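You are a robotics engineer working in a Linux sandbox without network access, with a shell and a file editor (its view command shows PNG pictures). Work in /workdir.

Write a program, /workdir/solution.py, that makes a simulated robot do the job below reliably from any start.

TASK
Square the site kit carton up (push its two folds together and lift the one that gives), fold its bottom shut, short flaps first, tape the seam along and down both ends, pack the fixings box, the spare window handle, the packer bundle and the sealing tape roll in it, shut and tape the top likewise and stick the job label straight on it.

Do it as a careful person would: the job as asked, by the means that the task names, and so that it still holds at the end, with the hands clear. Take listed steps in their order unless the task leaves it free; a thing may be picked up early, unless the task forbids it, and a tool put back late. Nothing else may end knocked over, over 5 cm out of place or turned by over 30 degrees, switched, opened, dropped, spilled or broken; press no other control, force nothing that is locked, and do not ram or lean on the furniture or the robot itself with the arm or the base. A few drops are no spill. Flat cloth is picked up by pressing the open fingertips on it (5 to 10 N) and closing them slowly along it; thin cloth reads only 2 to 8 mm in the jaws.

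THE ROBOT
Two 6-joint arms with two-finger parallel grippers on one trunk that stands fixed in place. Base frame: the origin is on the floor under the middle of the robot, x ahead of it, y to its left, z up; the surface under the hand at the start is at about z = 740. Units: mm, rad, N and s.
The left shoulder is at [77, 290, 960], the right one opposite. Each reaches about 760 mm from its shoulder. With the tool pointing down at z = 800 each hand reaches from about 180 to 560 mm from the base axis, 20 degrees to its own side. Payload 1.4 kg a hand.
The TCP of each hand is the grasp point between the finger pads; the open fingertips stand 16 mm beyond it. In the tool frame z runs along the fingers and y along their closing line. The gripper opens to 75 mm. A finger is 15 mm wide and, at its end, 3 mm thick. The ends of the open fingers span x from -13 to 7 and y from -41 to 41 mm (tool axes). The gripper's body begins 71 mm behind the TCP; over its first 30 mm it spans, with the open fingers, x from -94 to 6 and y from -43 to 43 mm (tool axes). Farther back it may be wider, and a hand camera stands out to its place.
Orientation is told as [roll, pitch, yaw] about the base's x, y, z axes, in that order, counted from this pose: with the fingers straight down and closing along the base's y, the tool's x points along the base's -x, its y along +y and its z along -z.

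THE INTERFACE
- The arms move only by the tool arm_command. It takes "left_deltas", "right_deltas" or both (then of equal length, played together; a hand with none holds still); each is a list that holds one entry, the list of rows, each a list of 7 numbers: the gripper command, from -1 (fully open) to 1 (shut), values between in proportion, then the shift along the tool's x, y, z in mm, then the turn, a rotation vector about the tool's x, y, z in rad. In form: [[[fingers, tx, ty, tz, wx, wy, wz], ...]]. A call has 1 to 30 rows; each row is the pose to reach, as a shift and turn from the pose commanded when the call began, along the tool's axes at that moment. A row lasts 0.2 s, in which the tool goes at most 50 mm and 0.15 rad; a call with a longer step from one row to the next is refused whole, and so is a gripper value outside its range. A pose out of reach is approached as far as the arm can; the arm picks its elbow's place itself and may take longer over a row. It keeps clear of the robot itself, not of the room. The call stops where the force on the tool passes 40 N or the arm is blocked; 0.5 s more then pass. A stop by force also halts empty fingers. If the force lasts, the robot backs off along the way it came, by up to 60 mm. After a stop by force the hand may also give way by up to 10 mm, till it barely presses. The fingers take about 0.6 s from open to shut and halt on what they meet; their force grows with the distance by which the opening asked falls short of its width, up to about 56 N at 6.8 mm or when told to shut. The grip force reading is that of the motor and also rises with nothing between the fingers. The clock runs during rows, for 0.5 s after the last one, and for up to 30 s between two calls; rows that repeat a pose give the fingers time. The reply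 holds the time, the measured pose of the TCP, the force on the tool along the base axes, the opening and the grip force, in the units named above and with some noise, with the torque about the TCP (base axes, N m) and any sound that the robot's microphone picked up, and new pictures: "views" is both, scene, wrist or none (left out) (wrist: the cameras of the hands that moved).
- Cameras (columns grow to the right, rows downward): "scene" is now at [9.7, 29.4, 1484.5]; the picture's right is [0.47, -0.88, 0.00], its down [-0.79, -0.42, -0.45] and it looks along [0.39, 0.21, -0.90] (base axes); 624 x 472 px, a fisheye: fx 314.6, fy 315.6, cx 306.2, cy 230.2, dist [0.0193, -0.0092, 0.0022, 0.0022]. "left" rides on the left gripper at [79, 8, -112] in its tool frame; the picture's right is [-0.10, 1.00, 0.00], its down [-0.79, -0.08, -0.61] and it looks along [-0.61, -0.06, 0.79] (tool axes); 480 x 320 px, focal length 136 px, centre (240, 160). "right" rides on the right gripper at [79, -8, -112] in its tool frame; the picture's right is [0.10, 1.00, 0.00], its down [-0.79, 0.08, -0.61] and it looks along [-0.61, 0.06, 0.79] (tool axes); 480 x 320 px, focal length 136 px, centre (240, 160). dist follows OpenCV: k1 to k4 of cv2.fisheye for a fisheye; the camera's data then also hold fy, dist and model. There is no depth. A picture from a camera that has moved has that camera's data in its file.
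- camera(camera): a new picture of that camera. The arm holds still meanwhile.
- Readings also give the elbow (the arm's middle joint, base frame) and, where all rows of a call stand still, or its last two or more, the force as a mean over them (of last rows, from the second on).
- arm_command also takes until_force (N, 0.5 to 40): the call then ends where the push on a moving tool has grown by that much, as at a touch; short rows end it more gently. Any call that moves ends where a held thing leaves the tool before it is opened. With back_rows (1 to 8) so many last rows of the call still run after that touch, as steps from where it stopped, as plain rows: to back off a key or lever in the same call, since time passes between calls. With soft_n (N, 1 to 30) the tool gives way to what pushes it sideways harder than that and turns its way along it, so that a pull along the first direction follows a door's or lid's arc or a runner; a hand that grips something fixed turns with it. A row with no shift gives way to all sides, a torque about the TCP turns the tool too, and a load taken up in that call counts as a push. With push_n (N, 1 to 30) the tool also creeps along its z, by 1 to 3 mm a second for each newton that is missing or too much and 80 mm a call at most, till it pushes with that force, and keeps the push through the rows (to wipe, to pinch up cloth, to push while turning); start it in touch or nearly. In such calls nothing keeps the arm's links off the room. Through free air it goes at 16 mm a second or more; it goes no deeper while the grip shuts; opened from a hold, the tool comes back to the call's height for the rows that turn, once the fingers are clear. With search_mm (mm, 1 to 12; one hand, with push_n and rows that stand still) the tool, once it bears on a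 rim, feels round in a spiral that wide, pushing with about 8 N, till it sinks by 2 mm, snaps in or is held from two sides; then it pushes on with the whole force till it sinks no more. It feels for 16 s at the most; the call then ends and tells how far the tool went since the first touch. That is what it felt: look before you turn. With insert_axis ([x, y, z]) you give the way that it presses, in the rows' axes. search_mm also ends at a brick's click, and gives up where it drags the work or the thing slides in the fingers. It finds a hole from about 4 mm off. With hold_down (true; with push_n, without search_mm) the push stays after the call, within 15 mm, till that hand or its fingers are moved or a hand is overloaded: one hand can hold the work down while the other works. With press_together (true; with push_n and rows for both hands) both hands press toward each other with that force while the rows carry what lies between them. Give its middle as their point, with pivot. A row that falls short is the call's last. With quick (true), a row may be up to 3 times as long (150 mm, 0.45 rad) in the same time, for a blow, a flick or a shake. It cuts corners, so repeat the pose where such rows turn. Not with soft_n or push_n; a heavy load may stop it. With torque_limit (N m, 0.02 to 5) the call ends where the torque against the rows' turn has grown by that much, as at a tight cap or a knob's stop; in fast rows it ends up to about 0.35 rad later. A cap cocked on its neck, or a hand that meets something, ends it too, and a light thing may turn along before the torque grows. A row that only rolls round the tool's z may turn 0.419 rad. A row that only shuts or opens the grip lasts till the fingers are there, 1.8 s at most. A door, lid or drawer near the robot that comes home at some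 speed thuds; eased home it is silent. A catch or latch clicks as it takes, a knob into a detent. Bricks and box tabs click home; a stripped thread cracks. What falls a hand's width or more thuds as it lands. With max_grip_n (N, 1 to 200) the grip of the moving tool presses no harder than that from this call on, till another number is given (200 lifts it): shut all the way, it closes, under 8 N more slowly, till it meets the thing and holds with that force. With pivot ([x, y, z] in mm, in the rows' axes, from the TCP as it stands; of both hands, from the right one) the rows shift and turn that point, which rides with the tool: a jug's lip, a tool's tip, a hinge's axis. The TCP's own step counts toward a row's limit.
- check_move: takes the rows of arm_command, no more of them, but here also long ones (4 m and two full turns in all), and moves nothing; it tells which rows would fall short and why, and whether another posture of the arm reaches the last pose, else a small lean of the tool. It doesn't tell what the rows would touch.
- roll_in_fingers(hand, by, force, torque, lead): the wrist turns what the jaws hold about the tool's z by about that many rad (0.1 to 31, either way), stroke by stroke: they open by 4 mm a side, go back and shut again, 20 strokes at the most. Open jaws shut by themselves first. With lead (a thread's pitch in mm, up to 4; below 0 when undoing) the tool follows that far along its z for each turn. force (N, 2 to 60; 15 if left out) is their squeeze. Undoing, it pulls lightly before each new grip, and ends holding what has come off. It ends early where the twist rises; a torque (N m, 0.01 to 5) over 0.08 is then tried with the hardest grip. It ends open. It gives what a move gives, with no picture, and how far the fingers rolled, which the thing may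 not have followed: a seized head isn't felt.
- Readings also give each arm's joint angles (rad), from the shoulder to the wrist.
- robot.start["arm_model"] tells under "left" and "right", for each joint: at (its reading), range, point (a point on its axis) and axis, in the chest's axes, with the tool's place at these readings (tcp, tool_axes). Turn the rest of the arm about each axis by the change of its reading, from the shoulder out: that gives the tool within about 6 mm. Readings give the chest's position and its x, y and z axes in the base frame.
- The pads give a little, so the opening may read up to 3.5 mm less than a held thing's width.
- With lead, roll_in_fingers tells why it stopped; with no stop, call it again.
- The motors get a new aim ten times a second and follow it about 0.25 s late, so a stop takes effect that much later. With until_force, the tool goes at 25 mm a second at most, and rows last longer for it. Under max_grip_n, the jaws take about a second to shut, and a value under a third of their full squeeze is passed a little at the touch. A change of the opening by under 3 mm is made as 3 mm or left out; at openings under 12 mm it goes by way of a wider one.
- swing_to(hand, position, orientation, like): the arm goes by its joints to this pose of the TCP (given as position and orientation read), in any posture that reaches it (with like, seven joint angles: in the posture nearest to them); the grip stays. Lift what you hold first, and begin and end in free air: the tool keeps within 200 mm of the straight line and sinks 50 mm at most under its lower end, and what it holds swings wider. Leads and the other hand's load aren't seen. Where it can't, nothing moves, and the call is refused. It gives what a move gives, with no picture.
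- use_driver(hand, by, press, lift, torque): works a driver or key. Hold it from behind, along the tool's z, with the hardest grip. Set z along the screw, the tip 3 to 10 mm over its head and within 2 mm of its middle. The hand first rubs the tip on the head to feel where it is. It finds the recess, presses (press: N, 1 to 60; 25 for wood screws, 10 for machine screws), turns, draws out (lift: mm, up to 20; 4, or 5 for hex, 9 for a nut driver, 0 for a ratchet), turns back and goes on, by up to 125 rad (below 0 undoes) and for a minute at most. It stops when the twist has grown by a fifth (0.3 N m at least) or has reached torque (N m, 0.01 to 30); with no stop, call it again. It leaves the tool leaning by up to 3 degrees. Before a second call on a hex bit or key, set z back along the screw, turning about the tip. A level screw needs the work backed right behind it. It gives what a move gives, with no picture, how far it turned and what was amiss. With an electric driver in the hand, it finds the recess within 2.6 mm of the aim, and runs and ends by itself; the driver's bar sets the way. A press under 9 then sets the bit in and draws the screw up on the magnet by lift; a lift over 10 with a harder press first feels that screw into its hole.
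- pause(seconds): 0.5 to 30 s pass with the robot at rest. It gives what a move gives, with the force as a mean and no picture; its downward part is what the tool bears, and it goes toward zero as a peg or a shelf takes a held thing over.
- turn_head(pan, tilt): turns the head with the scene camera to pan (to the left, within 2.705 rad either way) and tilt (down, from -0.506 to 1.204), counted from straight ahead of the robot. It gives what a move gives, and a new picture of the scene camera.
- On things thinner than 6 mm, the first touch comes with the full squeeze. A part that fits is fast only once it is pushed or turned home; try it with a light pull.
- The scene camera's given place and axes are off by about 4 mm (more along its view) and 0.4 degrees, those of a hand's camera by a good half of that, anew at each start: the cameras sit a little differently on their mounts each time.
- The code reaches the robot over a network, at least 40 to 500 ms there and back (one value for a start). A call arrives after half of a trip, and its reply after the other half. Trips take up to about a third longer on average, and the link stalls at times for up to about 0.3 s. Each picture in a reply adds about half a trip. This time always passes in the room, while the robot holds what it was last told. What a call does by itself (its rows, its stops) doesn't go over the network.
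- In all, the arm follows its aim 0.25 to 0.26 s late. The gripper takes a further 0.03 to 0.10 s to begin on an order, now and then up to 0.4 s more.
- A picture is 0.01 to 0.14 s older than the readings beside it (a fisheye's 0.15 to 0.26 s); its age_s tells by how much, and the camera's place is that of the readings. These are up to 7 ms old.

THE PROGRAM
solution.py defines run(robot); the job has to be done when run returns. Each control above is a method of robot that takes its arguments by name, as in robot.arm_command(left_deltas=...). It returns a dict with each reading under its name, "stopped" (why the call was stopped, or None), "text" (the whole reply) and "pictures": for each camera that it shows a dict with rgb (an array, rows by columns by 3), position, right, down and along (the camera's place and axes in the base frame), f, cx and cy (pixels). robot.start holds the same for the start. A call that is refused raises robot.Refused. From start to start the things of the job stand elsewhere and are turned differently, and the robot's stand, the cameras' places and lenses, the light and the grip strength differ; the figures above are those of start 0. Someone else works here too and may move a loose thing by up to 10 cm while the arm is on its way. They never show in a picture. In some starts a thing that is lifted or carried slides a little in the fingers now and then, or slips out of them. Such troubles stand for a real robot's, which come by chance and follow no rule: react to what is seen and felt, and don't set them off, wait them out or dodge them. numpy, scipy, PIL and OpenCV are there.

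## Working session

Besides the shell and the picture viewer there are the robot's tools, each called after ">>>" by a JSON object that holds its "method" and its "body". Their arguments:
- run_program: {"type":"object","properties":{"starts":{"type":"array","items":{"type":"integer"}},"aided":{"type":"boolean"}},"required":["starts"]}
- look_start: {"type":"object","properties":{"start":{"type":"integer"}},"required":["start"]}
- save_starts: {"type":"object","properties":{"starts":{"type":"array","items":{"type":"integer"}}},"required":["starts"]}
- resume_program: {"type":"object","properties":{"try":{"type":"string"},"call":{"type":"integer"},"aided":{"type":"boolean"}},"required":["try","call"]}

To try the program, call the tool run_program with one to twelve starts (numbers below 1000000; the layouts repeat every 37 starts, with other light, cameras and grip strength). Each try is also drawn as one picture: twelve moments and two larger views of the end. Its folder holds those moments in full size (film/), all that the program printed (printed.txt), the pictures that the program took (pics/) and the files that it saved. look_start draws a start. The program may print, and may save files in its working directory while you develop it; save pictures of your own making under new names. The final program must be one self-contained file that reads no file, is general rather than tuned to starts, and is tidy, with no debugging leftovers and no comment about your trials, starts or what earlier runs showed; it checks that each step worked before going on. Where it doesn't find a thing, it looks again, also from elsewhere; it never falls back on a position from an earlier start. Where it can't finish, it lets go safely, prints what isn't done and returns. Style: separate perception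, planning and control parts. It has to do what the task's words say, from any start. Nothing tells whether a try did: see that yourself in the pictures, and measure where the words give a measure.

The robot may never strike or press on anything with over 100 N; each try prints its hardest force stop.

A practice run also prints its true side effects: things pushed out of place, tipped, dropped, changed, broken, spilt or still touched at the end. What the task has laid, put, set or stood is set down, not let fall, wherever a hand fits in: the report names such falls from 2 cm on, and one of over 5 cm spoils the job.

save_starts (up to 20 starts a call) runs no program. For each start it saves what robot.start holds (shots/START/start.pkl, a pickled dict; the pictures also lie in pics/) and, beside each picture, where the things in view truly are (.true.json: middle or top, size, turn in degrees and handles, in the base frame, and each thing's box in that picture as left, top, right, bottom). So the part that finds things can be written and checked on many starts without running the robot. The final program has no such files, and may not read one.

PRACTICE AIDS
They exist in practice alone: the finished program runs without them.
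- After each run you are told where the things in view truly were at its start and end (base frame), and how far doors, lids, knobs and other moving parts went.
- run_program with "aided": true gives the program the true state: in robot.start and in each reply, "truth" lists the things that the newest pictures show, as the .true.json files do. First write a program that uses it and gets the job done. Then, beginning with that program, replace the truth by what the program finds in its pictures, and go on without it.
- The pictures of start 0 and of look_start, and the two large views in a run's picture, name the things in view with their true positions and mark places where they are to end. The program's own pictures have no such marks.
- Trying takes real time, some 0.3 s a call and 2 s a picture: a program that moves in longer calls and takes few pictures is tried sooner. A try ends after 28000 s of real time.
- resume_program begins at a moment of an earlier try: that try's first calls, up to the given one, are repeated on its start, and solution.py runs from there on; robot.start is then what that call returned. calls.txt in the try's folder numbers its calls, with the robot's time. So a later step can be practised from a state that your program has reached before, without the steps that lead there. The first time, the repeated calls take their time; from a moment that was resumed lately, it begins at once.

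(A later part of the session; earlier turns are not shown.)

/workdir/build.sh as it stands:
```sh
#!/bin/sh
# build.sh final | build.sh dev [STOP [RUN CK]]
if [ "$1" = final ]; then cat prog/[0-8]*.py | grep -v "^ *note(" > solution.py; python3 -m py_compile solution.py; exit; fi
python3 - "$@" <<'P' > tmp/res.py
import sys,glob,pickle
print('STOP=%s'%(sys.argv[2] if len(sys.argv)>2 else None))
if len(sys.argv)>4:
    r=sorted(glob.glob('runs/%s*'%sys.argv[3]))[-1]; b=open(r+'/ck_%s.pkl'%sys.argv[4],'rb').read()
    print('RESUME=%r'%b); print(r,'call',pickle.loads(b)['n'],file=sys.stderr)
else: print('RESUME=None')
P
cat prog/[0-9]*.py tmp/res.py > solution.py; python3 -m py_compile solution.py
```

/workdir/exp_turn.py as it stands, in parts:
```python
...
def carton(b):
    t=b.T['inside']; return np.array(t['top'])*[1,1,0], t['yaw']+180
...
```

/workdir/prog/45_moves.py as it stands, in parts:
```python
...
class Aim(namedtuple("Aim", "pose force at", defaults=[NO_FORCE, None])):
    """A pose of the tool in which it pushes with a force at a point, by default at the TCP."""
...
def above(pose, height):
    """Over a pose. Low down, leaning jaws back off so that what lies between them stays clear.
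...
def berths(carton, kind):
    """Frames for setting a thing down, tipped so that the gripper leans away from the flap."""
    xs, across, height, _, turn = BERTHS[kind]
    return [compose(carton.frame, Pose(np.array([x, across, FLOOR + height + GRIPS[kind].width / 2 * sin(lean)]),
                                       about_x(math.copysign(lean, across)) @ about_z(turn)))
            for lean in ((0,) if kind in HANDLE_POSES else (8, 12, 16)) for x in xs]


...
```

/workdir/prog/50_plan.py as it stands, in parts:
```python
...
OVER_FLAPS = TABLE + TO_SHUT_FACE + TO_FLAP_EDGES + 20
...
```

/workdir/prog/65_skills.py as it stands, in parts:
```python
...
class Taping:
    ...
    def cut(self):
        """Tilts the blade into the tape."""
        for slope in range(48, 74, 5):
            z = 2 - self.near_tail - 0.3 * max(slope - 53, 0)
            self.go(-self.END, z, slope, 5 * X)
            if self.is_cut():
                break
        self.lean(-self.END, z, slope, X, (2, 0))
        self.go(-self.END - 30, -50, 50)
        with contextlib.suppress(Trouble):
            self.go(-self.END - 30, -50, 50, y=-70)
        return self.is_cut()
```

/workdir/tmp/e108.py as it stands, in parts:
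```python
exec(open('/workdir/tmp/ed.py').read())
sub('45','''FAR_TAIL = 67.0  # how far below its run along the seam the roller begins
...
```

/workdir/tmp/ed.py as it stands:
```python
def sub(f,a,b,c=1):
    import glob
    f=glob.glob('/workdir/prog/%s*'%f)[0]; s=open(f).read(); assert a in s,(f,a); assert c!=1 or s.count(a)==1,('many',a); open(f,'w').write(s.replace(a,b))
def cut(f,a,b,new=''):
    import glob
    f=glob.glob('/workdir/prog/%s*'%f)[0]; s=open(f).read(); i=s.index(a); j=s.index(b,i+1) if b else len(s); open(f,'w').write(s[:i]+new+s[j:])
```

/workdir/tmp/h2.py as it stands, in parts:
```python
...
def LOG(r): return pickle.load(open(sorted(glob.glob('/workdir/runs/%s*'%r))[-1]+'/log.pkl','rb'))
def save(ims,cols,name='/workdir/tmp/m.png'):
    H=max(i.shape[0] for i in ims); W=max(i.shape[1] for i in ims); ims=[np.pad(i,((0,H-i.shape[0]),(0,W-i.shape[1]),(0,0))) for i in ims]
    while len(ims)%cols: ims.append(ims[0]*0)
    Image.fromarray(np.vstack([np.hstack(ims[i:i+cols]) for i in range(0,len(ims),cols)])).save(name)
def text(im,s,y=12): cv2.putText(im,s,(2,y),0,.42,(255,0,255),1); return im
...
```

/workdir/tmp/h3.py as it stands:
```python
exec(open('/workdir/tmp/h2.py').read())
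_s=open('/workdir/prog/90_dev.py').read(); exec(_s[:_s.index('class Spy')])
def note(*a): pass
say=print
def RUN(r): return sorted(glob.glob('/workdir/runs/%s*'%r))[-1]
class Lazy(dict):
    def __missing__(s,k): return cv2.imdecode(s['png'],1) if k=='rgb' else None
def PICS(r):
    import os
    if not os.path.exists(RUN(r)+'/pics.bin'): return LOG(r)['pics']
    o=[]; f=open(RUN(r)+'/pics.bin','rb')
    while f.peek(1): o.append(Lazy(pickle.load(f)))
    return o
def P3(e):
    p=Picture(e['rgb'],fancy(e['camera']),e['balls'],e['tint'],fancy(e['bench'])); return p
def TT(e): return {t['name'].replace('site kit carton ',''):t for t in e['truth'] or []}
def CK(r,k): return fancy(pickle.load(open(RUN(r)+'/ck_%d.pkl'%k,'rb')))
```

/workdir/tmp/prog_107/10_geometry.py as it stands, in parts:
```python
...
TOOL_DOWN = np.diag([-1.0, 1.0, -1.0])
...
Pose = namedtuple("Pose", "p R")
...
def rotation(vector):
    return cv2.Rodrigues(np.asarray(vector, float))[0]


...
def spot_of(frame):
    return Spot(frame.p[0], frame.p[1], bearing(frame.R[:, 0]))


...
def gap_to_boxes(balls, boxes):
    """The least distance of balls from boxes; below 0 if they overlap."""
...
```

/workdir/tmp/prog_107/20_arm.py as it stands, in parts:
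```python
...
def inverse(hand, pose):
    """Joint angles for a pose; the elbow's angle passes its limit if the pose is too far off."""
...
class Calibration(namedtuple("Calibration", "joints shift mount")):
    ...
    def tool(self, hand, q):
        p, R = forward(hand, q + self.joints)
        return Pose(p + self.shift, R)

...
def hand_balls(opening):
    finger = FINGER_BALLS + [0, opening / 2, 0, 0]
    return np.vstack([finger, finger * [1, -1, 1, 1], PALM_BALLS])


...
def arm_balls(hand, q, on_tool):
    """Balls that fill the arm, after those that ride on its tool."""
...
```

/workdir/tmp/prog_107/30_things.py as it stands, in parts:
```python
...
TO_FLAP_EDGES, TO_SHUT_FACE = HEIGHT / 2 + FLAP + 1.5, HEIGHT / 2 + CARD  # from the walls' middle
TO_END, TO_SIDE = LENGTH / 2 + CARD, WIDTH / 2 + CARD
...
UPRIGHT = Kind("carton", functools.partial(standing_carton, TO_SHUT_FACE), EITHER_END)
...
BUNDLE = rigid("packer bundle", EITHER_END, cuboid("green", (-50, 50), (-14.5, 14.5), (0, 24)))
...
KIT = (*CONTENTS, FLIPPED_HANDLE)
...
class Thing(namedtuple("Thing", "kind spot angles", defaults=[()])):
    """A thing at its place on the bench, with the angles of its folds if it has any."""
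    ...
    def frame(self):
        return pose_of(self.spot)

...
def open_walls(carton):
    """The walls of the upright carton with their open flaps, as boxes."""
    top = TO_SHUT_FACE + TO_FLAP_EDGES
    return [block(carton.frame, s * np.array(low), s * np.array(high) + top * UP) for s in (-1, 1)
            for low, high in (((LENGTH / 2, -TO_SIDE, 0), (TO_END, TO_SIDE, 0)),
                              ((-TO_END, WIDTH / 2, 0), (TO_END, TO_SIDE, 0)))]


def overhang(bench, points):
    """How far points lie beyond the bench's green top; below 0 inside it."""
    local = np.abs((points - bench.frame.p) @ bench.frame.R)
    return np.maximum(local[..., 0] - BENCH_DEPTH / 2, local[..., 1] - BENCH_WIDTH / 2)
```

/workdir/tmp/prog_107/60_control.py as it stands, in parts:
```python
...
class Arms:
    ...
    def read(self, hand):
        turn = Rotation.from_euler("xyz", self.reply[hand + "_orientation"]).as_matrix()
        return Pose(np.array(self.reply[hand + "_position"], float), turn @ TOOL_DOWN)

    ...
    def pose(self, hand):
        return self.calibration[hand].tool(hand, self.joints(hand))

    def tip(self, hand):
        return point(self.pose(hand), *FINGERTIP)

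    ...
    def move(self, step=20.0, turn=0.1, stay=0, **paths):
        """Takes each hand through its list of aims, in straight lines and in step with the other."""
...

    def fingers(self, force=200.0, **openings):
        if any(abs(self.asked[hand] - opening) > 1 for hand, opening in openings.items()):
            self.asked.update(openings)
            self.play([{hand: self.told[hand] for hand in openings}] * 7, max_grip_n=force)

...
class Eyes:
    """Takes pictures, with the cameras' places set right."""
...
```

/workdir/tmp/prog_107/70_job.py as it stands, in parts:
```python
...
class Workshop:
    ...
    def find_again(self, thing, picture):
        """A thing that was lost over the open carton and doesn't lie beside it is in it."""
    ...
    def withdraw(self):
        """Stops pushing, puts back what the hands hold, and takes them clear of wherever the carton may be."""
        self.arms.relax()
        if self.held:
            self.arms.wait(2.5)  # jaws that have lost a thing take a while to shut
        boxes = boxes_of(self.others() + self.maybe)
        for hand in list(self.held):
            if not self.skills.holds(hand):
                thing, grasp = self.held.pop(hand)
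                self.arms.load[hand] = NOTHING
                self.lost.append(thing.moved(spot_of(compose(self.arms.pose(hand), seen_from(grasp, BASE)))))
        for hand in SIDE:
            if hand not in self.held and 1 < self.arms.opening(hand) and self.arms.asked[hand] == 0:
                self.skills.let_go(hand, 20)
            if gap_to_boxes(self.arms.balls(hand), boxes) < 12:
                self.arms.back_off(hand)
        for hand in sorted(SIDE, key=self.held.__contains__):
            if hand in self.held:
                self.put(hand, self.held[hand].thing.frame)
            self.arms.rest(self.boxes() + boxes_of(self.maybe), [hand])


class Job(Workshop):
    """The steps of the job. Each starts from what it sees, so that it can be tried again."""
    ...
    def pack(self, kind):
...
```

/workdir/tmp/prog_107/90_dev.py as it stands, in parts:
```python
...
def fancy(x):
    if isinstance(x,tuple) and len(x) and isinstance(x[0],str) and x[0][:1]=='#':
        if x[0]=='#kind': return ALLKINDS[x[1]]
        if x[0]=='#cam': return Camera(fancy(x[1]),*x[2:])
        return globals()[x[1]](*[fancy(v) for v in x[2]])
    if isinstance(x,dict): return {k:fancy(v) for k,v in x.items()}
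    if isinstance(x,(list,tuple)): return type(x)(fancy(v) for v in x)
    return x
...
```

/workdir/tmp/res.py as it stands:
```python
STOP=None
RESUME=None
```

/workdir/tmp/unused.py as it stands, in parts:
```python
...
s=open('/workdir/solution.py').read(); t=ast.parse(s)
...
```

```bash
cd /workdir && cp -r prog tmp/prog_108 && cat > tmp/e109.py <<'E'
exec(open('/workdir/tmp/ed.py').read())
sub('65','z = 2 - self.near_tail','z = 5 - self.near_tail')
sub('30','''def overhang(''','''def is_within(carton, place):
    """Whether a place lies between the walls or the open flaps of the upright carton."""
    local = (place - carton.frame.p) @ carton.frame.R
    return carton.kind is UPRIGHT and np.all(np.abs(local) < (TO_END, TO_SIDE, TO_SHUT_FACE + TO_FLAP_EDGES))


def overhang(''')
sub('60','''    def fingers(''','''    def rise(self, hand, level):
        """Takes a resting hand straight up to a level, afresh from its readings if it is hindered."""
        for _ in range(3):
            pose, self.told[hand] = self.pose(hand), self.read(hand)
            self.unsure.add(hand)
            with contextlib.suppress(Trouble):
                return self.move(10.0, **{hand: [Aim(above(pose, level - pose.p[2]))]})

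    def fingers(''')
sub('70','''        for hand in list(self.held):
''','''        for hand in list(self.held):
            if self.held[hand].thing.kind in KIT and is_within(self.things["carton"], self.arms.tip(hand)):
                self.arms.rise(hand, OVER_FLAPS + 30)
''')
E
python3 tmp/e109.py; ./build.sh final; python3 tmp/unused.py
cat > tmp/t778.py <<'E'
# replay 778 to call 672, then run withdraw on a kinematic robot
exec(open('/workdir/tmp/h3.py').read())
r='108_start778'; d=CK(r,9); calls={c['n']:c for c in LOG(r)['calls']}; pics={e['n']:e for e in PICS(r)}
def orient(R): return Rotation.from_matrix(R@TOOL_DOWN).as_euler('xyz').tolist()
class Fake:
    Refused=type('Refused',(Exception,),{}); start=d['A']['reply']; n=d['n']; cmd=None
    def __getattr__(s,name):
        def call(**kw):
            s.n+=1
            if s.n<=672:
                if s.n not in calls: return {}
                c=calls[s.n]; assert c['name']==name,(s.n,name,c['name']); s.last=dict(c['reply'],text=''); return s.last
            if s.cmd is None: s.cmd=job.arms.read('left')
            poses=[]
            if name=='arm_command' and 'left_deltas' in kw:
                p,R=s.cmd; poses=[Pose(p+R@np.array(w[1:4]),R@rotation(np.array(w[4:]))) for w in kw['left_deltas'][0]]; s.cmd=poses[-1]
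            if name=='swing_to': s.cmd=Pose(np.array(kw['position']),Rotation.from_euler('xyz',kw['orientation']).as_matrix()@TOOL_DOWN)
            c=job.things['carton']
            gaps=[gap_to_boxes(arm_balls('left',inverse('left',job.arms.calibration['left'].tool('left',inverse('left',q))),hand_balls(36.)),open_walls(c)) for q in poses]
            print(s.n,name,s.cmd.p,len(poses),np.array(gaps).round())
            s.last={k:v for k,v in s.last.items() if 'reach' not in k}; s.last.update(left_position=s.cmd.p.tolist(),left_orientation=orient(s.cmd.R)); return s.last
        return call
F=Fake(); job=Job(F); vars(job).update(d['job']); vars(job.arms).update(d['A']); vars(job.eyes).update(d['E']); job.eyes.bench=job.bench
def take(self,name):
    F.n+=1; e=pics[F.n]; assert e['cam']==name,(F.n,name); return P3(e),fancy(e['given'])
Eyes.take=take
try: job.pack(BUNDLE)
except Trouble as t: print('trouble',t,F.n)
job.withdraw(); print(job.held,[(t.kind.name,np.array(t.spot)) for t in job.lost])
# would the bundle count as packed? use the packed-carton picture of another run
e=[e for e in PICS('108_start781') if e['step']=='pack the sealing tape roll' and e['cam']=='scene'][0]
job.things=fancy(e['things']); c=job.things['carton']; job.bench=fancy(e['bench'])
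job.find_again(Thing(BUNDLE,spot_of(berths(c,BUNDLE)[0])),P3(e)); print(job.packed)
E
python3 tmp/t778.py
```

```text
unused run
twice []
undefined set()
long []
trouble the left hand falls short (the arm can't take that pose from this posture) 670
673 arm_command [431.5   4.4 985.4] 20 [ 5.  5.  5.  5.  5.  5.  5.  5.  5.  5.  6.  7.  8.  9. 10. 15. 23. 31. 40. 50.]
674 swing_to [431.5   4.4 985.4] 0 []
675 arm_command [ 106.   581.9 1015.6] 27 [ 46.  37.  39.  51.  67.  83.  97. 109. 135. 162. 188. 213. 237. 246. 249. 252. 255. 258. 262. 265. 268. 271. 274. 276. 278. 279. 279.]
{} [('packer bundle', array([429.3,  27.4, -19.3]))]
['fixings box', 'window handle', 'packer bundle']
```

```bash
cd /workdir && cp solution.py tmp/final_109.py && cp -r prog tmp/prog_109; grep -n "note(\|SPY\|pickle\|open(\|truth" solution.py; sed -n 1,40p solution.py; wc -l solution.py
```

```text
"""Erects, packs, tapes and labels the site kit carton.

The file has these parts: geometry; models of the robot and of the things; perception;
planning; control; and the job, which ties them together. Lengths are in mm, forces in N,
joint angles in rad and all other angles in degrees.
"""

import contextlib
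import functools
import itertools
import math
import re
from collections import namedtuple

import cv2
import numpy as np
from scipy.spatial.distance import cdist
from scipy.spatial.transform import Rotation

TABLE = 740.0


class Trouble(Exception):
    """A step did not go as it should."""


class Unseen(Trouble):
    def __init__(self, name):
        super().__init__(f"the {name} is not seen")


class Choice(namedtuple("Choice", "merit option")):
    """The best option that was found, or None, and how good it is."""

    def option_or(self, complaint):
        if self.option is None:
            raise Trouble(complaint)
        return self.option


3320 solution.py
```

>>> {"method": "run_program", "body": {"starts": [814,815,819,822,826,832,833,834,835,836,849,850]}}

```text
start 814: the program ran to its end; ended at 2192 s after 925 calls; force stops 0; side effects: none; picture: runs/109_start814/film.png
truly, at the start (base frame, mm): site kit carton middle [486.0, -177.0, 742.0], turned -76.0 degrees; fixings box middle [465.0, 310.0, 756.0], turned -94.0 degrees; site kit carton inside top [445.0, -188.0, 818.0], turned -76.0 degrees; spare window handle middle [479.0, 86.0, 749.0], turned -72.0 degrees; packer bundle middle [347.0, 34.0, 752.0], turned -8.0 degrees; sealing tape roll middle [350.0, 180.0, 750.0], turned 130.0 degrees; job label middle [600.0, 109.0, 815.0], turned -117.0 degrees; site kit carton left bottom flap middle [397.0, -163.0, 748.0], turned to 0.0 degrees (shut 90.0, open 0.0); site kit carton front bottom flap middle [402.0, -198.0, 742.0], turned to 0.0 degrees (shut 90.0, open 0.0); site kit carton left wall middle [477.0, -143.0, 748.0], turned to 2.0 degrees (shut 90.0, open 0.0); site kit carton back bottom flap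 middle [439.0, -344.0, 751.0], turned to 0.0 degrees (shut 90.0, open 0.0); site kit carton back wall middle [522.0, -323.0, 751.0], turned to 178.0 degrees (shut 90.0, open 0.0); site kit carton left top flap middle [557.0, -123.0, 748.0], turned to 0.0 degrees (shut 90.0, open 0.0); site kit carton back top flap middle [606.0, -301.0, 751.0], turned to 0.0 degrees (shut 90.0, open 0.0); label feeder middle [623.0, 97.0, 777.0], turned -117.0 degrees
truly, at the end (base frame, mm): site kit carton middle [421.0, -115.0, 790.0], turned 157.0 degrees; fixings box middle [458.0, -79.0, 762.0], turned -18.0 degrees; sealing tape roll middle [449.0, -63.0, 788.0], turned 106.0 degrees; job label middle [467.0, -20.0, 840.0], turned -113.0 degrees
truly, parts that move: site kit carton left bottom flap turns from 90 (shut) to 0 (open) degrees: 0 at the start, 0 to 146.2 on the way, 89.7 at the end; site kit carton front bottom flap turns from 90 (shut) to 0 (open) degrees: 0 at the start, -0.9 to 90.3 on the way, 90 at the end; site kit carton left wall turns from 90 (shut) to 0 (open) degrees: 2 at the start, 2 to 135 on the way, 87.5 at the end; site kit carton back bottom flap turns from 90 (shut) to 0 (open) degrees: 0 at the start, -8 to 90.2 on the way, 90 at the end; site kit carton back wall turns from 90 (shut) to 0 (open) degrees: 178 at the start, 45 to 178 on the way, 89.8 at the end; site kit carton left top flap turns from 90 (shut) to 0 (open) degrees: 0 at the start, -12.5 to 134.2 on the way, 89.9 at the end; site kit carton back top flap turns from 90 (shut) to 0 (open) degrees: 0 at the start, -0.8 to 90.2 on the way, 90.2 at the end; site kit carton front top flap turns from 90 (shut) to 0 (open) degrees: 0 at the start, -2.1 to 90.3 on the way, 90.1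 at the end
Trouble: stopped in row 5 (left hand): the held thing left the tool; the commanded pose is now the measured one.
Trouble: stopped in row 8 (right hand): the held thing left the tool; the commanded pose is now the measured one.
The carton is packed, taped and labelled.

start 815: the program ran to its end; ended at 2449 s after 1015 calls; force stops 0; side effects: none; picture: runs/109_start815/film.png
truly, at the start (base frame, mm): fixings box middle [315.0, 66.0, 756.0], turned 29.0 degrees; site kit carton inside top [439.0, -61.0, 818.0], turned -103.0 degrees; spare window handle middle [502.0, 311.0, 749.0], turned 83.0 degrees; packer bundle middle [262.0, 224.0, 752.0], turned 74.0 degrees; sealing tape roll middle [438.0, 157.0, 750.0], turned 148.0 degrees; job label middle [602.0, 171.0, 815.0], turned -109.0 degrees; site kit carton front bottom flap middle [396.0, -51.0, 742.0], turned to 0.0 degrees (shut 90.0, open 0.0); site kit carton left bottom flap middle [408.0, -17.0, 748.0], turned to 0.0 degrees (shut 90.0, open 0.0); site kit carton back bottom flap middle [362.0, -196.0, 751.0], turned to 0.0 degrees (shut 90.0, open 0.0); site kit carton left wall middle [488.0, -36.0, 748.0], turned to 2.0 degrees (shut 90.0, open 0.0); site kit carton back wall middle [446.0, -216.0, 751.0], turned to 178.0 degrees (shut 90.0, open 0.0); label feeder middle [627.0, 163.0, 777.0], turned -109.0 degrees; site kit carton left top flap middle [569.0, -55.0, 748.0], turned to 0.0 degrees (shut 90.0, open 0.0); site kit carton back top flap middle [530.0, -236.0, 751.0], turned to 0.0 degrees (shut 90.0, open 0.0)
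truly, at the end (base frame, mm): sealing tape roll middle [429.0, -54.0, 789.0], turned 81.0 degrees; job label middle [423.0, -72.0, 841.0], turned -104.0 degrees
truly, parts that move: site kit carton front bottom flap turns from 90 (shut) to 0 (open) degrees: 0 at the start, -1.4 to 90.3 on the way, 90 at the end; site kit carton left bottom flap turns from 90 (shut) to 0 (open) degrees: 0 at the start, 0 to 145.8 on the way, 89.7 at the end; site kit carton back bottom flap turns from 90 (shut) to 0 (open) degrees: 0 at the start, -8.3 to 90 on the way, 90 at the end; site kit carton left wall turns from 90 (shut) to 0 (open) degrees: 2 at the start, 2 to 135 on the way, 89.7 at the end; site kit carton back wall turns from 90 (shut) to 0 (open) degrees: 178 at the start, 45 to 178 on the way, 90.4 at the end; site kit carton left top flap turns from 90 (shut) to 0 (open) degrees: 0 at the start, -1.7 to 142.7 on the way, 87.4 at the end; site kit carton back top flap turns from 90 (shut) to 0 (open) degrees: 0 at the start, -0.1 to 88.8 on the way, 88.2 at the end; site kit carton front top flap turns from 90 (shut) to 0 (open) degrees: 0 at the start, -0.3 to 90.3 on the way, 90.1 at the end
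Trouble: the fixings box has been moved.
Trouble: stopped in row 28 (right hand): the held thing left the tool; the commanded pose is now the measured one.
The carton is packed, taped and labelled.

start 819: the program ran to its end; ended at 2247 s after 966 calls; force stops 0; side effects: none; picture: runs/109_start819/film.png
truly, at the start (base frame, mm): site kit carton middle [382.0, -248.0, 742.0], turned -77.0 degrees; fixings box middle [411.0, -39.0, 756.0], turned 141.0 degrees; site kit carton inside top [341.0, -257.0, 818.0], turned -77.0 degrees; spare window handle middle [551.0, -175.0, 749.0], turned 98.0 degrees; packer bundle middle [267.0, 79.0, 752.0], turned -84.0 degrees; sealing tape roll middle [445.0, 68.0, 750.0], turned 118.0 degrees; job label middle [581.0, 73.0, 815.0], turned -110.0 degrees; site kit carton front bottom flap middle [298.0, -267.0, 742.0], turned to 0.0 degrees (shut 90.0, open 0.0); site kit carton left bottom flap middle [294.0, -232.0, 748.0], turned to 0.0 degrees (shut 90.0, open 0.0); site kit carton back bottom flap middle [331.0, -413.0, 751.0], turned to 0.0 degrees (shut 90.0, open 0.0); site kit carton left wall middle [374.0, -214.0, 748.0], turned to 2.0 degrees (shut 90.0, open 0.0); site kit carton back wall middle [415.0, -394.0, 751.0], turned to 178.0 degrees (shut 90.0, open 0.0); site kit carton left top flap middle [454.0, -195.0, 748.0], turned to 0.0 degrees (shut 90.0, open 0.0); site kit carton front top flap middle [466.0, -229.0, 742.0], turned to 0.0 degrees (shut 90.0, open 0.0); site kit carton back top flap middle [499.0, -375.0, 751.0], turned to 0.0 degrees (shut 90.0, open 0.0)
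truly, at the end (base frame, mm): site kit carton middle [417.0, -139.0, 790.0], turned 158.0 degrees; sealing tape roll middle [443.0, -90.0, 789.0], turned -124.0 degrees; job label middle [460.0, -41.0, 840.0], turned -115.0 degrees; red tape gun middle [480.0, -650.0, 769.0], turned -1.0 degrees
truly, parts that move: site kit carton front bottom flap turns from 90 (shut) to 0 (open) degrees: 0 at the start, -2.5 to 90.3 on the way, 90 at the end; site kit carton left bottom flap turns from 90 (shut) to 0 (open) degrees: 0 at the start, 0 to 146.9 on the way, 89.7 at the end; site kit carton back bottom flap turns from 90 (shut) to 0 (open) degrees: 0 at the start, -8.5 to 90.2 on the way, 89.9 at the end; site kit carton left wall turns from 90 (shut) to 0 (open) degrees: 2 at the start, 2 to 135 on the way, 87.5 at the end; site kit carton back wall turns from 90 (shut) to 0 (open) degrees: 178 at the start, 45 to 178 on the way, 90.4 at the end; site kit carton left top flap turns from 90 (shut) to 0 (open) degrees: 0 at the start, 0 to 143.3 on the way, 89.7 at the end; site kit carton front top flap turns from 90 (shut) to 0 (open) degrees: 0 at the start, -0.3 to 90.3 on the way, 90 at the end; site kit carton back top flap turns from 90 (shut) to 0 (open) degrees: 0 at the start, 0 to 90.3 on the way, 89.9 at the end
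The carton is packed, taped and labelled.

start 822: the program ran to its end; ended at 2637 s after 1047 calls; force stops 0; side effects: none; picture: runs/109_start822/film.png
truly, at the start (base frame, mm): site kit carton middle [397.0, -279.0, 742.0], turned -66.0 degrees; fixings box middle [409.0, -76.0, 756.0], turned -4.0 degrees; site kit carton inside top [359.0, -296.0, 818.0], turned -66.0 degrees; spare window handle middle [449.0, 60.0, 749.0], turned 95.0 degrees; packer bundle middle [594.0, 82.0, 752.0], turned -109.0 degrees; sealing tape roll middle [363.0, 79.0, 750.0], turned -78.0 degrees; job label middle [550.0, -71.0, 815.0], turned -103.0 degrees; site kit carton left bottom flap middle [308.0, -280.0, 748.0], turned to 0.0 degrees (shut 90.0, open 0.0); site kit carton left wall middle [383.0, -247.0, 748.0], turned to 2.0 degrees (shut 90.0, open 0.0); site kit carton front bottom flap middle [318.0, -314.0, 742.0], turned to 0.0 degrees (shut 90.0, open 0.0); site kit carton left top flap middle [459.0, -214.0, 748.0], turned to 0.0 degrees (shut 90.0, open 0.0); site kit carton front top flap middle [477.0, -244.0, 742.0], turned to 0.0 degrees (shut 90.0, open 0.0); site kit carton back bottom flap middle [379.0, -451.0, 751.0], turned to 0.0 degrees (shut 90.0, open 0.0); site kit carton back wall middle [458.0, -416.0, 751.0], turned to 178.0 degrees (shut 90.0, open 0.0); site kit carton back top flap middle [537.0, -382.0, 751.0], turned to 0.0 degrees (shut 90.0, open 0.0); label feeder middle [575.0, -76.0, 777.0], turned -103.0 degrees
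truly, at the end (base frame, mm): site kit carton middle [394.0, 39.0, 790.0], turned 162.0 degrees; site kit carton inside top [417.0, 112.0, 748.0], turned 162.0 degrees; sealing tape roll middle [415.0, 89.0, 789.0], turned -92.0 degrees; job label middle [427.0, 138.0, 840.0], turned -107.0 degrees; red tape gun middle [476.0, -672.0, 769.0], turned 22.0 degrees
truly, parts that move: site kit carton left bottom flap turns from 90 (shut) to 0 (open) degrees: 0 at the start, 0 to 146.1 on the way, 89.7 at the end; site kit carton left wall turns from 90 (shut) to 0 (open) degrees: 2 at the start, 2 to 132.2 on the way, 87.5 at the end; site kit carton front bottom flap turns from 90 (shut) to 0 (open) degrees: 0 at the start, 0 to 90.3 on the way, 90.1 at the end; site kit carton left top flap turns from 90 (shut) to 0 (open) degrees: 0 at the start, 0 to 144.2 on the way, 89.7 at the end; site kit carton front top flap turns from 90 (shut) to 0 (open) degrees: 0 at the start, -2.1 to 90.3 on the way, 90 at the end; site kit carton back bottom flap turns from 90 (shut) to 0 (open) degrees: 0 at the start, -10.1 to 90.3 on the way, 90 at the end; site kit carton back wall turns from 90 (shut) to 0 (open) degrees: 178 at the start, 47.8 to 178 on the way, 90.5 at the end; site kit carton back top flap turns from 90 (shut) to 0 (open) degrees: 0 at the start, -0.5 to 90 on the way, 90 at the end
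Trouble: the flap is not in the jaws.
Trouble: the flap is not in the jaws.
Trouble: the flap is not in the jaws.
Trouble: the flap is not in the jaws.
The carton is packed, taped and labelled.

start 826: the program ran to its end; ended at 2262 s after 971 calls; force stops 0; side effects: none; picture: runs/109_start826/film.png
truly, at the start (base frame, mm): site kit carton middle [463.0, -283.0, 742.0], turned -80.0 degrees; fixings box middle [353.0, -49.0, 756.0], turned 21.0 degrees; site kit carton inside top [422.0, -291.0, 818.0], turned -80.0 degrees; spare window handle middle [605.0, 141.0, 749.0], turned 126.0 degrees; packer bundle middle [340.0, 84.0, 752.0], turned 73.0 degrees; sealing tape roll middle [458.0, 164.0, 750.0], turned 55.0 degrees; job label middle [617.0, -18.0, 815.0], turned -89.0 degrees; site kit carton left bottom flap middle [376.0, -264.0, 748.0], turned to 0.0 degrees (shut 90.0, open 0.0); site kit carton front bottom flap middle [378.0, -299.0, 742.0], turned to 0.0 degrees (shut 90.0, open 0.0); site kit carton left wall middle [457.0, -249.0, 748.0], turned to 2.0 degrees (shut 90.0, open 0.0); site kit carton back bottom flap middle [405.0, -446.0, 751.0], turned to 0.0 degrees (shut 90.0, open 0.0); site kit carton left top flap middle [538.0, -234.0, 748.0], turned to 0.0 degrees (shut 90.0, open 0.0); site kit carton back wall middle [490.0, -431.0, 751.0], turned to 178.0 degrees (shut 90.0, open 0.0); site kit carton back top flap middle [575.0, -415.0, 751.0], turned to 0.0 degrees (shut 90.0, open 0.0); label feeder middle [643.0, -17.0, 777.0], turned -89.0 degrees
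truly, at the end (base frame, mm): site kit carton middle [399.0, 46.0, 790.0], turned 163.0 degrees; site kit carton inside top [422.0, 119.0, 748.0], turned 163.0 degrees; sealing tape roll middle [419.0, 99.0, 787.0], turned 39.0 degrees; job label middle [433.0, 160.0, 840.0], turned -108.0 degrees; red tape gun middle [439.0, -635.0, 769.0], turned 1.0 degrees
truly, parts that move: site kit carton left bottom flap turns from 90 (shut) to 0 (open) degrees: 0 at the start, 0 to 145 on the way, 89.7 at the end; site kit carton front bottom flap turns from 90 (shut) to 0 (open) degrees: 0 at the start, 0 to 90.3 on the way, 90 at the end; site kit carton left wall turns from 90 (shut) to 0 (open) degrees: 2 at the start, 2 to 135 on the way, 87.5 at the end; site kit carton back bottom flap turns from 90 (shut) to 0 (open) degrees: 0 at the start, -9.3 to 90 on the way, 90 at the end; site kit carton left top flap turns from 90 (shut) to 0 (open) degrees: 0 at the start, -11.2 to 135.5 on the way, 89.8 at the end; site kit carton back wall turns from 90 (shut) to 0 (open) degrees: 178 at the start, 45 to 178 on the way, 90.1 at the end; site kit carton back top flap turns from 90 (shut) to 0 (open) degrees: 0 at the start, 0 to 90.2 on the way, 90.1 at the end; site kit carton front top flap turns from 90 (shut) to 0 (open) degrees: 0 at the start, -0.7 to 90.4 on the way, 90.1 at the end
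Trouble: stopped in row 6 (right hand): the held thing left the tool; the commanded pose is now the measured one.
Trouble: stopped in row 4 (left hand): the held thing left the tool; the commanded pose is now the measured one.
The carton is packed, taped and labelled.

start 832: the program ran to its end; ended at 2429 s after 926 calls; force stops 0; side effects: none; picture: runs/109_start832/film.png
truly, at the start (base frame, mm): site kit carton middle [397.0, -164.0, 742.0], turned -91.0 degrees; fixings box middle [430.0, 22.0, 756.0], turned 169.0 degrees; site kit carton inside top [355.0, -163.0, 818.0], turned -91.0 degrees; spare window handle middle [491.0, 172.0, 749.0], turned -111.0 degrees; packer bundle middle [329.0, 70.0, 752.0], turned 81.0 degrees; sealing tape roll middle [330.0, 231.0, 750.0], turned 98.0 degrees; job label middle [627.0, 83.0, 815.0], turned -70.0 degrees; site kit carton left bottom flap middle [316.0, -127.0, 748.0], turned to 0.0 degrees (shut 90.0, open 0.0); site kit carton front bottom flap middle [311.0, -162.0, 742.0], turned to 0.0 degrees (shut 90.0, open 0.0); site kit carton left wall middle [398.0, -129.0, 748.0], turned to 2.0 degrees (shut 90.0, open 0.0); site kit carton back bottom flap middle [307.0, -312.0, 751.0], turned to 0.0 degrees (shut 90.0, open 0.0); site kit carton back wall middle [394.0, -314.0, 751.0], turned to 178.0 degrees (shut 90.0, open 0.0); site kit carton left top flap middle [481.0, -131.0, 748.0], turned to 0.0 degrees (shut 90.0, open 0.0); site kit carton front top flap middle [484.0, -166.0, 742.0], turned to 0.0 degrees (shut 90.0, open 0.0); site kit carton back top flap middle [480.0, -316.0, 751.0], turned to 0.0 degrees (shut 90.0, open 0.0)
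truly, at the end (base frame, mm): site kit carton middle [417.0, -110.0, 790.0], turned 157.0 degrees; sealing tape roll middle [444.0, -58.0, 789.0], turned 77.0 degrees; job label middle [461.0, -7.0, 840.0], turned -115.0 degrees; red tape gun middle [472.0, -608.0, 769.0], turned -23.0 degrees
truly, parts that move: site kit carton left bottom flap turns from 90 (shut) to 0 (open) degrees: 0 at the start, 0 to 147.1 on the way, 89.7 at the end; site kit carton front bottom flap turns from 90 (shut) to 0 (open) degrees: 0 at the start, -1.3 to 90.3 on the way, 90 at the end; site kit carton left wall turns from 90 (shut) to 0 (open) degrees: 2 at the start, 2 to 135 on the way, 87.5 at the end; site kit carton back bottom flap turns from 90 (shut) to 0 (open) degrees: 0 at the start, -8 to 90.1 on the way, 90 at the end; site kit carton back wall turns from 90 (shut) to 0 (open) degrees: 178 at the start, 45 to 178 on the way, 90.5 at the end; site kit carton left top flap turns from 90 (shut) to 0 (open) degrees: 0 at the start, -2.2 to 143.5 on the way, 90 at the end; site kit carton front top flap turns from 90 (shut) to 0 (open) degrees: 0 at the start, -1.4 to 90.3 on the way, 90 at the end; site kit carton back top flap turns from 90 (shut) to 0 (open) degrees: 0 at the start, -0.1 to 90.1 on the way, 90.1 at the end
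The carton is packed, taped and labelled.

start 833: the program ran to its end; ended at 2220 s after 934 calls; force stops 0; side effects: none; picture: runs/109_start833/film.png
truly, at the start (base frame, mm): site kit carton middle [478.0, -128.0, 742.0], turned -82.0 degrees; fixings box middle [320.0, 32.0, 756.0], turned 101.0 degrees; site kit carton inside top [437.0, -133.0, 818.0], turned -82.0 degrees; spare window handle middle [341.0, 286.0, 749.0], turned -62.0 degrees; packer bundle middle [444.0, 169.0, 752.0], turned 90.0 degrees; sealing tape roll middle [317.0, 154.0, 750.0], turned 122.0 degrees; job label middle [583.0, 152.0, 815.0], turned -63.0 degrees; site kit carton left bottom flap middle [392.0, -104.0, 748.0], turned to 0.0 degrees (shut 90.0, open 0.0); site kit carton front bottom flap middle [393.0, -139.0, 742.0], turned to 0.0 degrees (shut 90.0, open 0.0); site kit carton left wall middle [474.0, -93.0, 748.0], turned to 2.0 degrees (shut 90.0, open 0.0); site kit carton back bottom flap middle [412.0, -288.0, 751.0], turned to 0.0 degrees (shut 90.0, open 0.0); site kit carton left top flap middle [555.0, -82.0, 748.0], turned to 0.0 degrees (shut 90.0, open 0.0); site kit carton back wall middle [498.0, -276.0, 751.0], turned to 178.0 degrees (shut 90.0, open 0.0)
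truly, at the end (base frame, mm): sealing tape roll middle [451.0, -149.0, 789.0], turned 101.0 degrees; job label middle [469.0, -100.0, 840.0], turned -116.0 degrees; red tape gun middle [411.0, -461.0, 769.0], turned -2.0 degrees
truly, parts that move: site kit carton left bottom flap turns from 90 (shut) to 0 (open) degrees: 0 at the start, 0 to 147.4 on the way, 89.7 at the end; site kit carton front bottom flap turns from 90 (shut) to 0 (open) degrees: 0 at the start, -1.6 to 90.3 on the way, 90 at the end; site kit carton left wall turns from 90 (shut) to 0 (open) degrees: 2 at the start, 2 to 135 on the way, 87.5 at the end; site kit carton back bottom flap turns from 90 (shut) to 0 (open) degrees: 0 at the start, -9.1 to 90.1 on the way, 90 at the end; site kit carton left top flap turns from 90 (shut) to 0 (open) degrees: 0 at the start, 0 to 143.2 on the way, 87.1 at the end; site kit carton back wall turns from 90 (shut) to 0 (open) degrees: 178 at the start, 45 to 178 on the way, 90.5 at the end; site kit carton back top flap turns from 90 (shut) to 0 (open) degrees: 0 at the start, -0.2 to 90 on the way, 89.9 at the end; site kit carton front top flap turns from 90 (shut) to 0 (open) degrees: 0 at the start, -1.5 to 90.3 on the way, 90 at the end
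The carton is packed, taped and labelled.

start 834: the program ran to its end; ended at 2208 s after 919 calls; force stops 0; side effects: none; picture: runs/109_start834/film.png
truly, at the start (base frame, mm): site kit carton middle [430.0, -151.0, 742.0], turned -91.0 degrees; fixings box middle [305.0, 65.0, 756.0], turned 4.0 degrees; site kit carton inside top [388.0, -150.0, 818.0], turned -91.0 degrees; spare window handle middle [461.0, 121.0, 749.0], turned -78.0 degrees; packer bundle middle [321.0, 136.0, 752.0], turned -8.0 degrees; sealing tape roll middle [362.0, 244.0, 750.0], turned -85.0 degrees; job label middle [560.0, 130.0, 815.0], turned -90.0 degrees; site kit carton front bottom flap middle [344.0, -149.0, 742.0], turned to 0.0 degrees (shut 90.0, open 0.0); site kit carton left bottom flap middle [348.0, -114.0, 748.0], turned to 0.0 degrees (shut 90.0, open 0.0); site kit carton left wall middle [431.0, -115.0, 748.0], turned to 2.0 degrees (shut 90.0, open 0.0); site kit carton back bottom flap middle [342.0, -299.0, 751.0], turned to 0.0 degrees (shut 90.0, open 0.0); site kit carton back wall middle [428.0, -300.0, 751.0], turned to 178.0 degrees (shut 90.0, open 0.0); site kit carton left top flap middle [513.0, -116.0, 748.0], turned to 0.0 degrees (shut 90.0, open 0.0); site kit carton front top flap middle [516.0, -152.0, 742.0], turned to 0.0 degrees (shut 90.0, open 0.0); site kit carton back top flap middle [515.0, -301.0, 751.0], turned to 0.0 degrees (shut 90.0, open 0.0); red tape gun middle [419.0, -536.0, 769.0], turned 10.0 degrees
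truly, at the end (base frame, mm): site kit carton middle [414.0, -131.0, 790.0], turned 158.0 degrees; fixings box middle [419.0, -83.0, 763.0], turned -23.0 degrees; sealing tape roll middle [442.0, -81.0, 789.0], turned -108.0 degrees; job label middle [455.0, -28.0, 840.0], turned -113.0 degrees; red tape gun middle [417.0, -535.0, 769.0], turned 11.0 degrees
truly, parts that move: site kit carton front bottom flap turns from 90 (shut) to 0 (open) degrees: 0 at the start, -0.2 to 90.4 on the way, 90.1 at the end; site kit carton left bottom flap turns from 90 (shut) to 0 (open) degrees: 0 at the start, 0 to 148 on the way, 89.7 at the end; site kit carton left wall turns from 90 (shut) to 0 (open) degrees: 2 at the start, 2 to 135 on the way, 89.6 at the end; site kit carton back bottom flap turns from 90 (shut) to 0 (open) degrees: 0 at the start, -8 to 90.1 on the way, 90 at the end; site kit carton back wall turns from 90 (shut) to 0 (open) degrees: 178 at the start, 45 to 178 on the way, 90.4 at the end; site kit carton left top flap turns from 90 (shut) to 0 (open) degrees: 0 at the start, -1.5 to 142.7 on the way, 89.7 at the end; site kit carton front top flap turns from 90 (shut) to 0 (open) degrees: 0 at the start, -0.4 to 90.3 on the way, 90 at the end; site kit carton back top flap turns from 90 (shut) to 0 (open) degrees: 0 at the start, -1 to 90 on the way, 90 at the end
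The carton is packed, taped and labelled.

start 835: the program ran to its end; ended at 2331 s after 959 calls; force stops 0; side effects: none; picture: runs/109_start835/film.png
truly, at the start (base frame, mm): site kit carton middle [420.0, -68.0, 742.0], turned -81.0 degrees; fixings box middle [409.0, 126.0, 756.0], turned -31.0 degrees; site kit carton inside top [379.0, -74.0, 818.0], turned -81.0 degrees; spare window handle middle [474.0, 331.0, 749.0], turned -150.0 degrees; packer bundle middle [291.0, 135.0, 752.0], turned -106.0 degrees; sealing tape roll middle [282.0, 337.0, 750.0], turned -82.0 degrees; job label middle [567.0, 182.0, 815.0], turned -75.0 degrees; label feeder middle [593.0, 188.0, 777.0], turned -75.0 degrees; site kit carton left bottom flap middle [333.0, -45.0, 748.0], turned to 0.0 degrees (shut 90.0, open 0.0); site kit carton front bottom flap middle [335.0, -81.0, 742.0], turned to 0.0 degrees (shut 90.0, open 0.0); site kit carton left wall middle [415.0, -33.0, 748.0], turned to 2.0 degrees (shut 90.0, open 0.0); site kit carton back bottom flap middle [358.0, -229.0, 751.0], turned to 0.0 degrees (shut 90.0, open 0.0); site kit carton left top flap middle [496.0, -20.0, 748.0], turned to 0.0 degrees (shut 90.0, open 0.0); site kit carton back wall middle [443.0, -216.0, 751.0], turned to 178.0 degrees (shut 90.0, open 0.0); site kit carton front top flap middle [506.0, -54.0, 742.0], turned to 0.0 degrees (shut 90.0, open 0.0); site kit carton back top flap middle [529.0, -202.0, 751.0], turned to 0.0 degrees (shut 90.0, open 0.0)
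truly, at the end (base frame, mm): site kit carton middle [414.0, -108.0, 790.0], turned 158.0 degrees; sealing tape roll middle [439.0, -60.0, 789.0], turned -143.0 degrees; job label middle [453.0, -4.0, 840.0], turned -114.0 degrees
truly, parts that move: site kit carton left bottom flap turns from 90 (shut) to 0 (open) degrees: 0 at the start, 0 to 142.8 on the way, 89.7 at the end; site kit carton front bottom flap turns from 90 (shut) to 0 (open) degrees: 0 at the start, -1 to 90.3 on the way, 90 at the end; site kit carton left wall turns from 90 (shut) to 0 (open) degrees: 2 at the start, 2 to 135 on the way, 89 at the end; site kit carton back bottom flap turns from 90 (shut) to 0 (open) degrees: 0 at the start, -8.5 to 90.2 on the way, 90 at the end; site kit carton left top flap turns from 90 (shut) to 0 (open) degrees: 0 at the start, 0 to 144.2 on the way, 87.8 at the end; site kit carton back wall turns from 90 (shut) to 0 (open) degrees: 178 at the start, 45 to 178 on the way, 91.1 at the end; site kit carton front top flap turns from 90 (shut) to 0 (open) degrees: 0 at the start, -0.8 to 90.3 on the way, 90.1 at the end; site kit carton back top flap turns from 90 (shut) to 0 (open) degrees: 0 at the start, -0.6 to 90.2 on the way, 90.2 at the end
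Trouble: the fingers land on the fixings box.
Trouble: stopped in row 5 (right hand): the held thing left the tool; the commanded pose is now the measured one.
The carton is packed, taped and labelled.

start 836: the program ran to its end; ended at 2173 s after 979 calls; force stops 0; side effects: none; picture: runs/109_start836/film.png
truly, at the start (base frame, mm): site kit carton middle [444.0, -271.0, 742.0], turned -71.0 degrees; fixings box middle [371.0, -84.0, 756.0], turned 175.0 degrees; site kit carton inside top [404.0, -285.0, 818.0], turned -71.0 degrees; spare window handle middle [510.0, 2.0, 749.0], turned 169.0 degrees; packer bundle middle [537.0, 137.0, 752.0], turned 41.0 degrees; sealing tape roll middle [367.0, 29.0, 750.0], turned -143.0 degrees; job label middle [673.0, -56.0, 815.0], turned -81.0 degrees; site kit carton left bottom flap middle [354.0, -265.0, 748.0], turned to 0.0 degrees (shut 90.0, open 0.0); site kit carton front bottom flap middle [362.0, -300.0, 742.0], turned to 0.0 degrees (shut 90.0, open 0.0); site kit carton left wall middle [432.0, -238.0, 748.0], turned to 2.0 degrees (shut 90.0, open 0.0); site kit carton back bottom flap middle [411.0, -441.0, 751.0], turned to 0.0 degrees (shut 90.0, open 0.0); site kit carton left top flap middle [510.0, -211.0, 748.0], turned to 0.0 degrees (shut 90.0, open 0.0); site kit carton back wall middle [493.0, -413.0, 751.0], turned to 178.0 degrees (shut 90.0, open 0.0); site kit carton front top flap middle [525.0, -243.0, 742.0], turned to 0.0 degrees (shut 90.0, open 0.0); site kit carton back top flap middle [575.0, -385.0, 751.0], turned to 0.0 degrees (shut 90.0, open 0.0)
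truly, at the end (base frame, mm): site kit carton middle [398.0, -29.0, 790.0], turned 163.0 degrees; sealing tape roll middle [418.0, 28.0, 789.0], turned -158.0 degrees; job label middle [429.0, 83.0, 840.0], turned -109.0 degrees
truly, parts that move: site kit carton left bottom flap turns from 90 (shut) to 0 (open) degrees: 0 at the start, 0 to 146.8 on the way, 89.7 at the end; site kit carton front bottom flap turns from 90 (shut) to 0 (open) degrees: 0 at the start, -2.3 to 90.3 on the way, 90 at the end; site kit carton left wall turns from 90 (shut) to 0 (open) degrees: 2 at the start, 2 to 134.9 on the way, 87.5 at the end; site kit carton back bottom flap turns from 90 (shut) to 0 (open) degrees: 0 at the start, -7.9 to 89.9 on the way, 89.8 at the end; site kit carton left top flap turns from 90 (shut) to 0 (open) degrees: 0 at the start, -0.3 to 144.2 on the way, 89.8 at the end; site kit carton back wall turns from 90 (shut) to 0 (open) degrees: 178 at the start, 45.1 to 178 on the way, 90.5 at the end; site kit carton front top flap turns from 90 (shut) to 0 (open) degrees: 0 at the start, -1 to 90.3 on the way, 90.1 at the end; site kit carton back top flap turns from 90 (shut) to 0 (open) degrees: 0 at the start, -0.6 to 90 on the way, 90 at the end
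Trouble: the carton has been moved.
The carton is packed, taped and labelled.

start 849: the program ran to its end; ended at 2525 s after 1013 calls; force stops 0; side effects: none; picture: runs/109_start849/film.png
truly, at the start (base frame, mm): site kit carton middle [472.0, -229.0, 742.0], turned -84.0 degrees; fixings box middle [257.0, -43.0, 756.0], turned 49.0 degrees; site kit carton inside top [430.0, -234.0, 818.0], turned -84.0 degrees; spare window handle middle [475.0, 5.0, 749.0], turned -101.0 degrees; packer bundle middle [390.0, 11.0, 752.0], turned -75.0 degrees; sealing tape roll middle [311.0, 131.0, 750.0], turned 166.0 degrees; job label middle [599.0, 43.0, 815.0], turned -57.0 degrees; site kit carton front bottom flap middle [386.0, -238.0, 742.0], turned to 0.0 degrees (shut 90.0, open 0.0); site kit carton left bottom flap middle [387.0, -203.0, 748.0], turned to 0.0 degrees (shut 90.0, open 0.0); site kit carton back bottom flap middle [401.0, -387.0, 751.0], turned to 0.0 degrees (shut 90.0, open 0.0); site kit carton left wall middle [469.0, -195.0, 748.0], turned to 2.0 degrees (shut 90.0, open 0.0); site kit carton back wall middle [487.0, -379.0, 751.0], turned to 178.0 degrees (shut 90.0, open 0.0); site kit carton left top flap middle [551.0, -186.0, 748.0], turned to 0.0 degrees (shut 90.0, open 0.0); site kit carton back top flap middle [573.0, -370.0, 751.0], turned to 0.0 degrees (shut 90.0, open 0.0); red tape gun middle [391.0, -570.0, 769.0], turned 5.0 degrees
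truly, at the end (base frame, mm): sealing tape roll middle [383.0, -184.0, 789.0], turned 142.0 degrees; job label middle [407.0, -137.0, 840.0], turned -116.0 degrees; red tape gun middle [392.0, -571.0, 769.0], turned 4.0 degrees
truly, parts that move: site kit carton front bottom flap turns from 90 (shut) to 0 (open) degrees: 0 at the start, -1.3 to 90.3 on the way, 90 at the end; site kit carton left bottom flap turns from 90 (shut) to 0 (open) degrees: 0 at the start, 0 to 148.1 on the way, 89.7 at the end; site kit carton back bottom flap turns from 90 (shut) to 0 (open) degrees: 0 at the start, -7.8 to 89.9 on the way, 89.8 at the end; site kit carton left wall turns from 90 (shut) to 0 (open) degrees: 2 at the start, 2 to 135 on the way, 89.5 at the end; site kit carton back wall turns from 90 (shut) to 0 (open) degrees: 178 at the start, 45 to 178 on the way, 90.5 at the end; site kit carton left top flap turns from 90 (shut) to 0 (open) degrees: 0 at the start, -0.3 to 142.3 on the way, 87 at the end; site kit carton back top flap turns from 90 (shut) to 0 (open) degrees: 0 at the start, -0.6 to 89.7 on the way, 89.7 at the end; site kit carton front top flap turns from 90 (shut) to 0 (open) degrees: 0 at the start, 0 to 90.3 on the way, 90 at the end
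Trouble: stopped in row 4 (left hand): the held thing left the tool; the commanded pose is now the measured one.
The carton is packed, taped and labelled.

start 850: the program ran to its end; ended at 2001 s after 904 calls; force stops 0; side effects: none; picture: runs/109_start850/film.png
truly, at the start (base frame, mm): site kit carton middle [430.0, -73.0, 742.0], turned -75.0 degrees; fixings box middle [395.0, 102.0, 756.0], turned -2.0 degrees; site kit carton inside top [389.0, -84.0, 818.0], turned -75.0 degrees; spare window handle middle [598.0, 130.0, 749.0], turned -104.0 degrees; packer bundle middle [472.0, 272.0, 752.0], turned -78.0 degrees; sealing tape roll middle [393.0, 210.0, 750.0], turned -118.0 degrees; job label middle [702.0, 170.0, 815.0], turned -82.0 degrees; site kit carton front bottom flap middle [346.0, -95.0, 742.0], turned to 0.0 degrees (shut 90.0, open 0.0); site kit carton left bottom flap middle [341.0, -60.0, 748.0], turned to 0.0 degrees (shut 90.0, open 0.0); site kit carton back bottom flap middle [385.0, -240.0, 751.0], turned to 0.0 degrees (shut 90.0, open 0.0); site kit carton left wall middle [421.0, -39.0, 748.0], turned to 2.0 degrees (shut 90.0, open 0.0); site kit carton back wall middle [468.0, -218.0, 751.0], turned to 178.0 degrees (shut 90.0, open 0.0); site kit carton left top flap middle [500.0, -18.0, 748.0], turned to 0.0 degrees (shut 90.0, open 0.0); site kit carton front top flap middle [513.0, -51.0, 742.0], turned to 0.0 degrees (shut 90.0, open 0.0); site kit carton back top flap middle [551.0, -196.0, 751.0], turned to 0.0 degrees (shut 90.0, open 0.0); label feeder middle [727.0, 174.0, 777.0], turned -82.0 degrees
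truly, at the end (base frame, mm): site kit carton middle [421.0, -110.0, 790.0], turned 161.0 degrees; fixings box middle [429.0, -61.0, 763.0], turned -18.0 degrees; sealing tape roll middle [441.0, -57.0, 789.0], turned -134.0 degrees; job label middle [430.0, -76.0, 841.0], turned -110.0 degrees
truly, parts that move: site kit carton front bottom flap turns from 90 (shut) to 0 (open) degrees: 0 at the start, -0.8 to 90.3 on the way, 90.1 at the end; site kit carton left bottom flap turns from 90 (shut) to 0 (open) degrees: 0 at the start, 0 to 148.4 on the way, 89.7 at the end; site kit carton back bottom flap turns from 90 (shut) to 0 (open) degrees: 0 at the start, -8.1 to 90 on the way, 89.9 at the end; site kit carton left wall turns from 90 (shut) to 0 (open) degrees: 2 at the start, 2 to 135 on the way, 87.5 at the end; site kit carton back wall turns from 90 (shut) to 0 (open) degrees: 178 at the start, 45 to 178 on the way, 90.5 at the end; site kit carton left top flap turns from 90 (shut) to 0 (open) degrees: 0 at the start, -0.1 to 144.2 on the way, 89.8 at the end; site kit carton front top flap turns from 90 (shut) to 0 (open) degrees: 0 at the start, -1.2 to 90.3 on the way, 90.1 at the end; site kit carton back top flap turns from 90 (shut) to 0 (open) degrees: 0 at the start, -0.6 to 89.6 on the way, 89.5 at the end
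The carton is packed, taped and labelled.
```

```bash
cd /workdir; cmp solution.py runs/109_start814/solution.py && echo same; ls runs/109_start814/pics | head -8; ls runs/109_start814/pics | wc -l; ls runs/109_start814/film; cat > tmp/ends.py <<'E'
import glob,sys
from PIL import Image,ImageDraw
ds=sorted(glob.glob('/workdir/runs/109_*')); W,H=570,405
M=Image.new('RGB',(W*3,H*4))
for i,d in enumerate(ds):
    im=Image.open(d+'/film.png').convert('RGB').crop((150,630,530,900)).resize((W,H),Image.LANCZOS); ImageDraw.Draw(im).text((4,4),d[-3:],fill=(255,255,0)); M.paste(im,(i%3*W,i//3*H))
M.save('/workdir/tmp/m.png')
E
python3 tmp/ends.py
```

```text
same
000_left.json
000_left.png
000_right.json
000_right.png
000_scene.json
000_scene.png
003_scene.json
003_scene.png
222
00_0s.png
01_467s.png
02_889s.png
03_1116s.png
04_1420s.png
05_1556s.png
06_1700s.png
07_1978s.png
08_2006s.png
09_2056s.png
10_2120s.png
11_2192s.png
```

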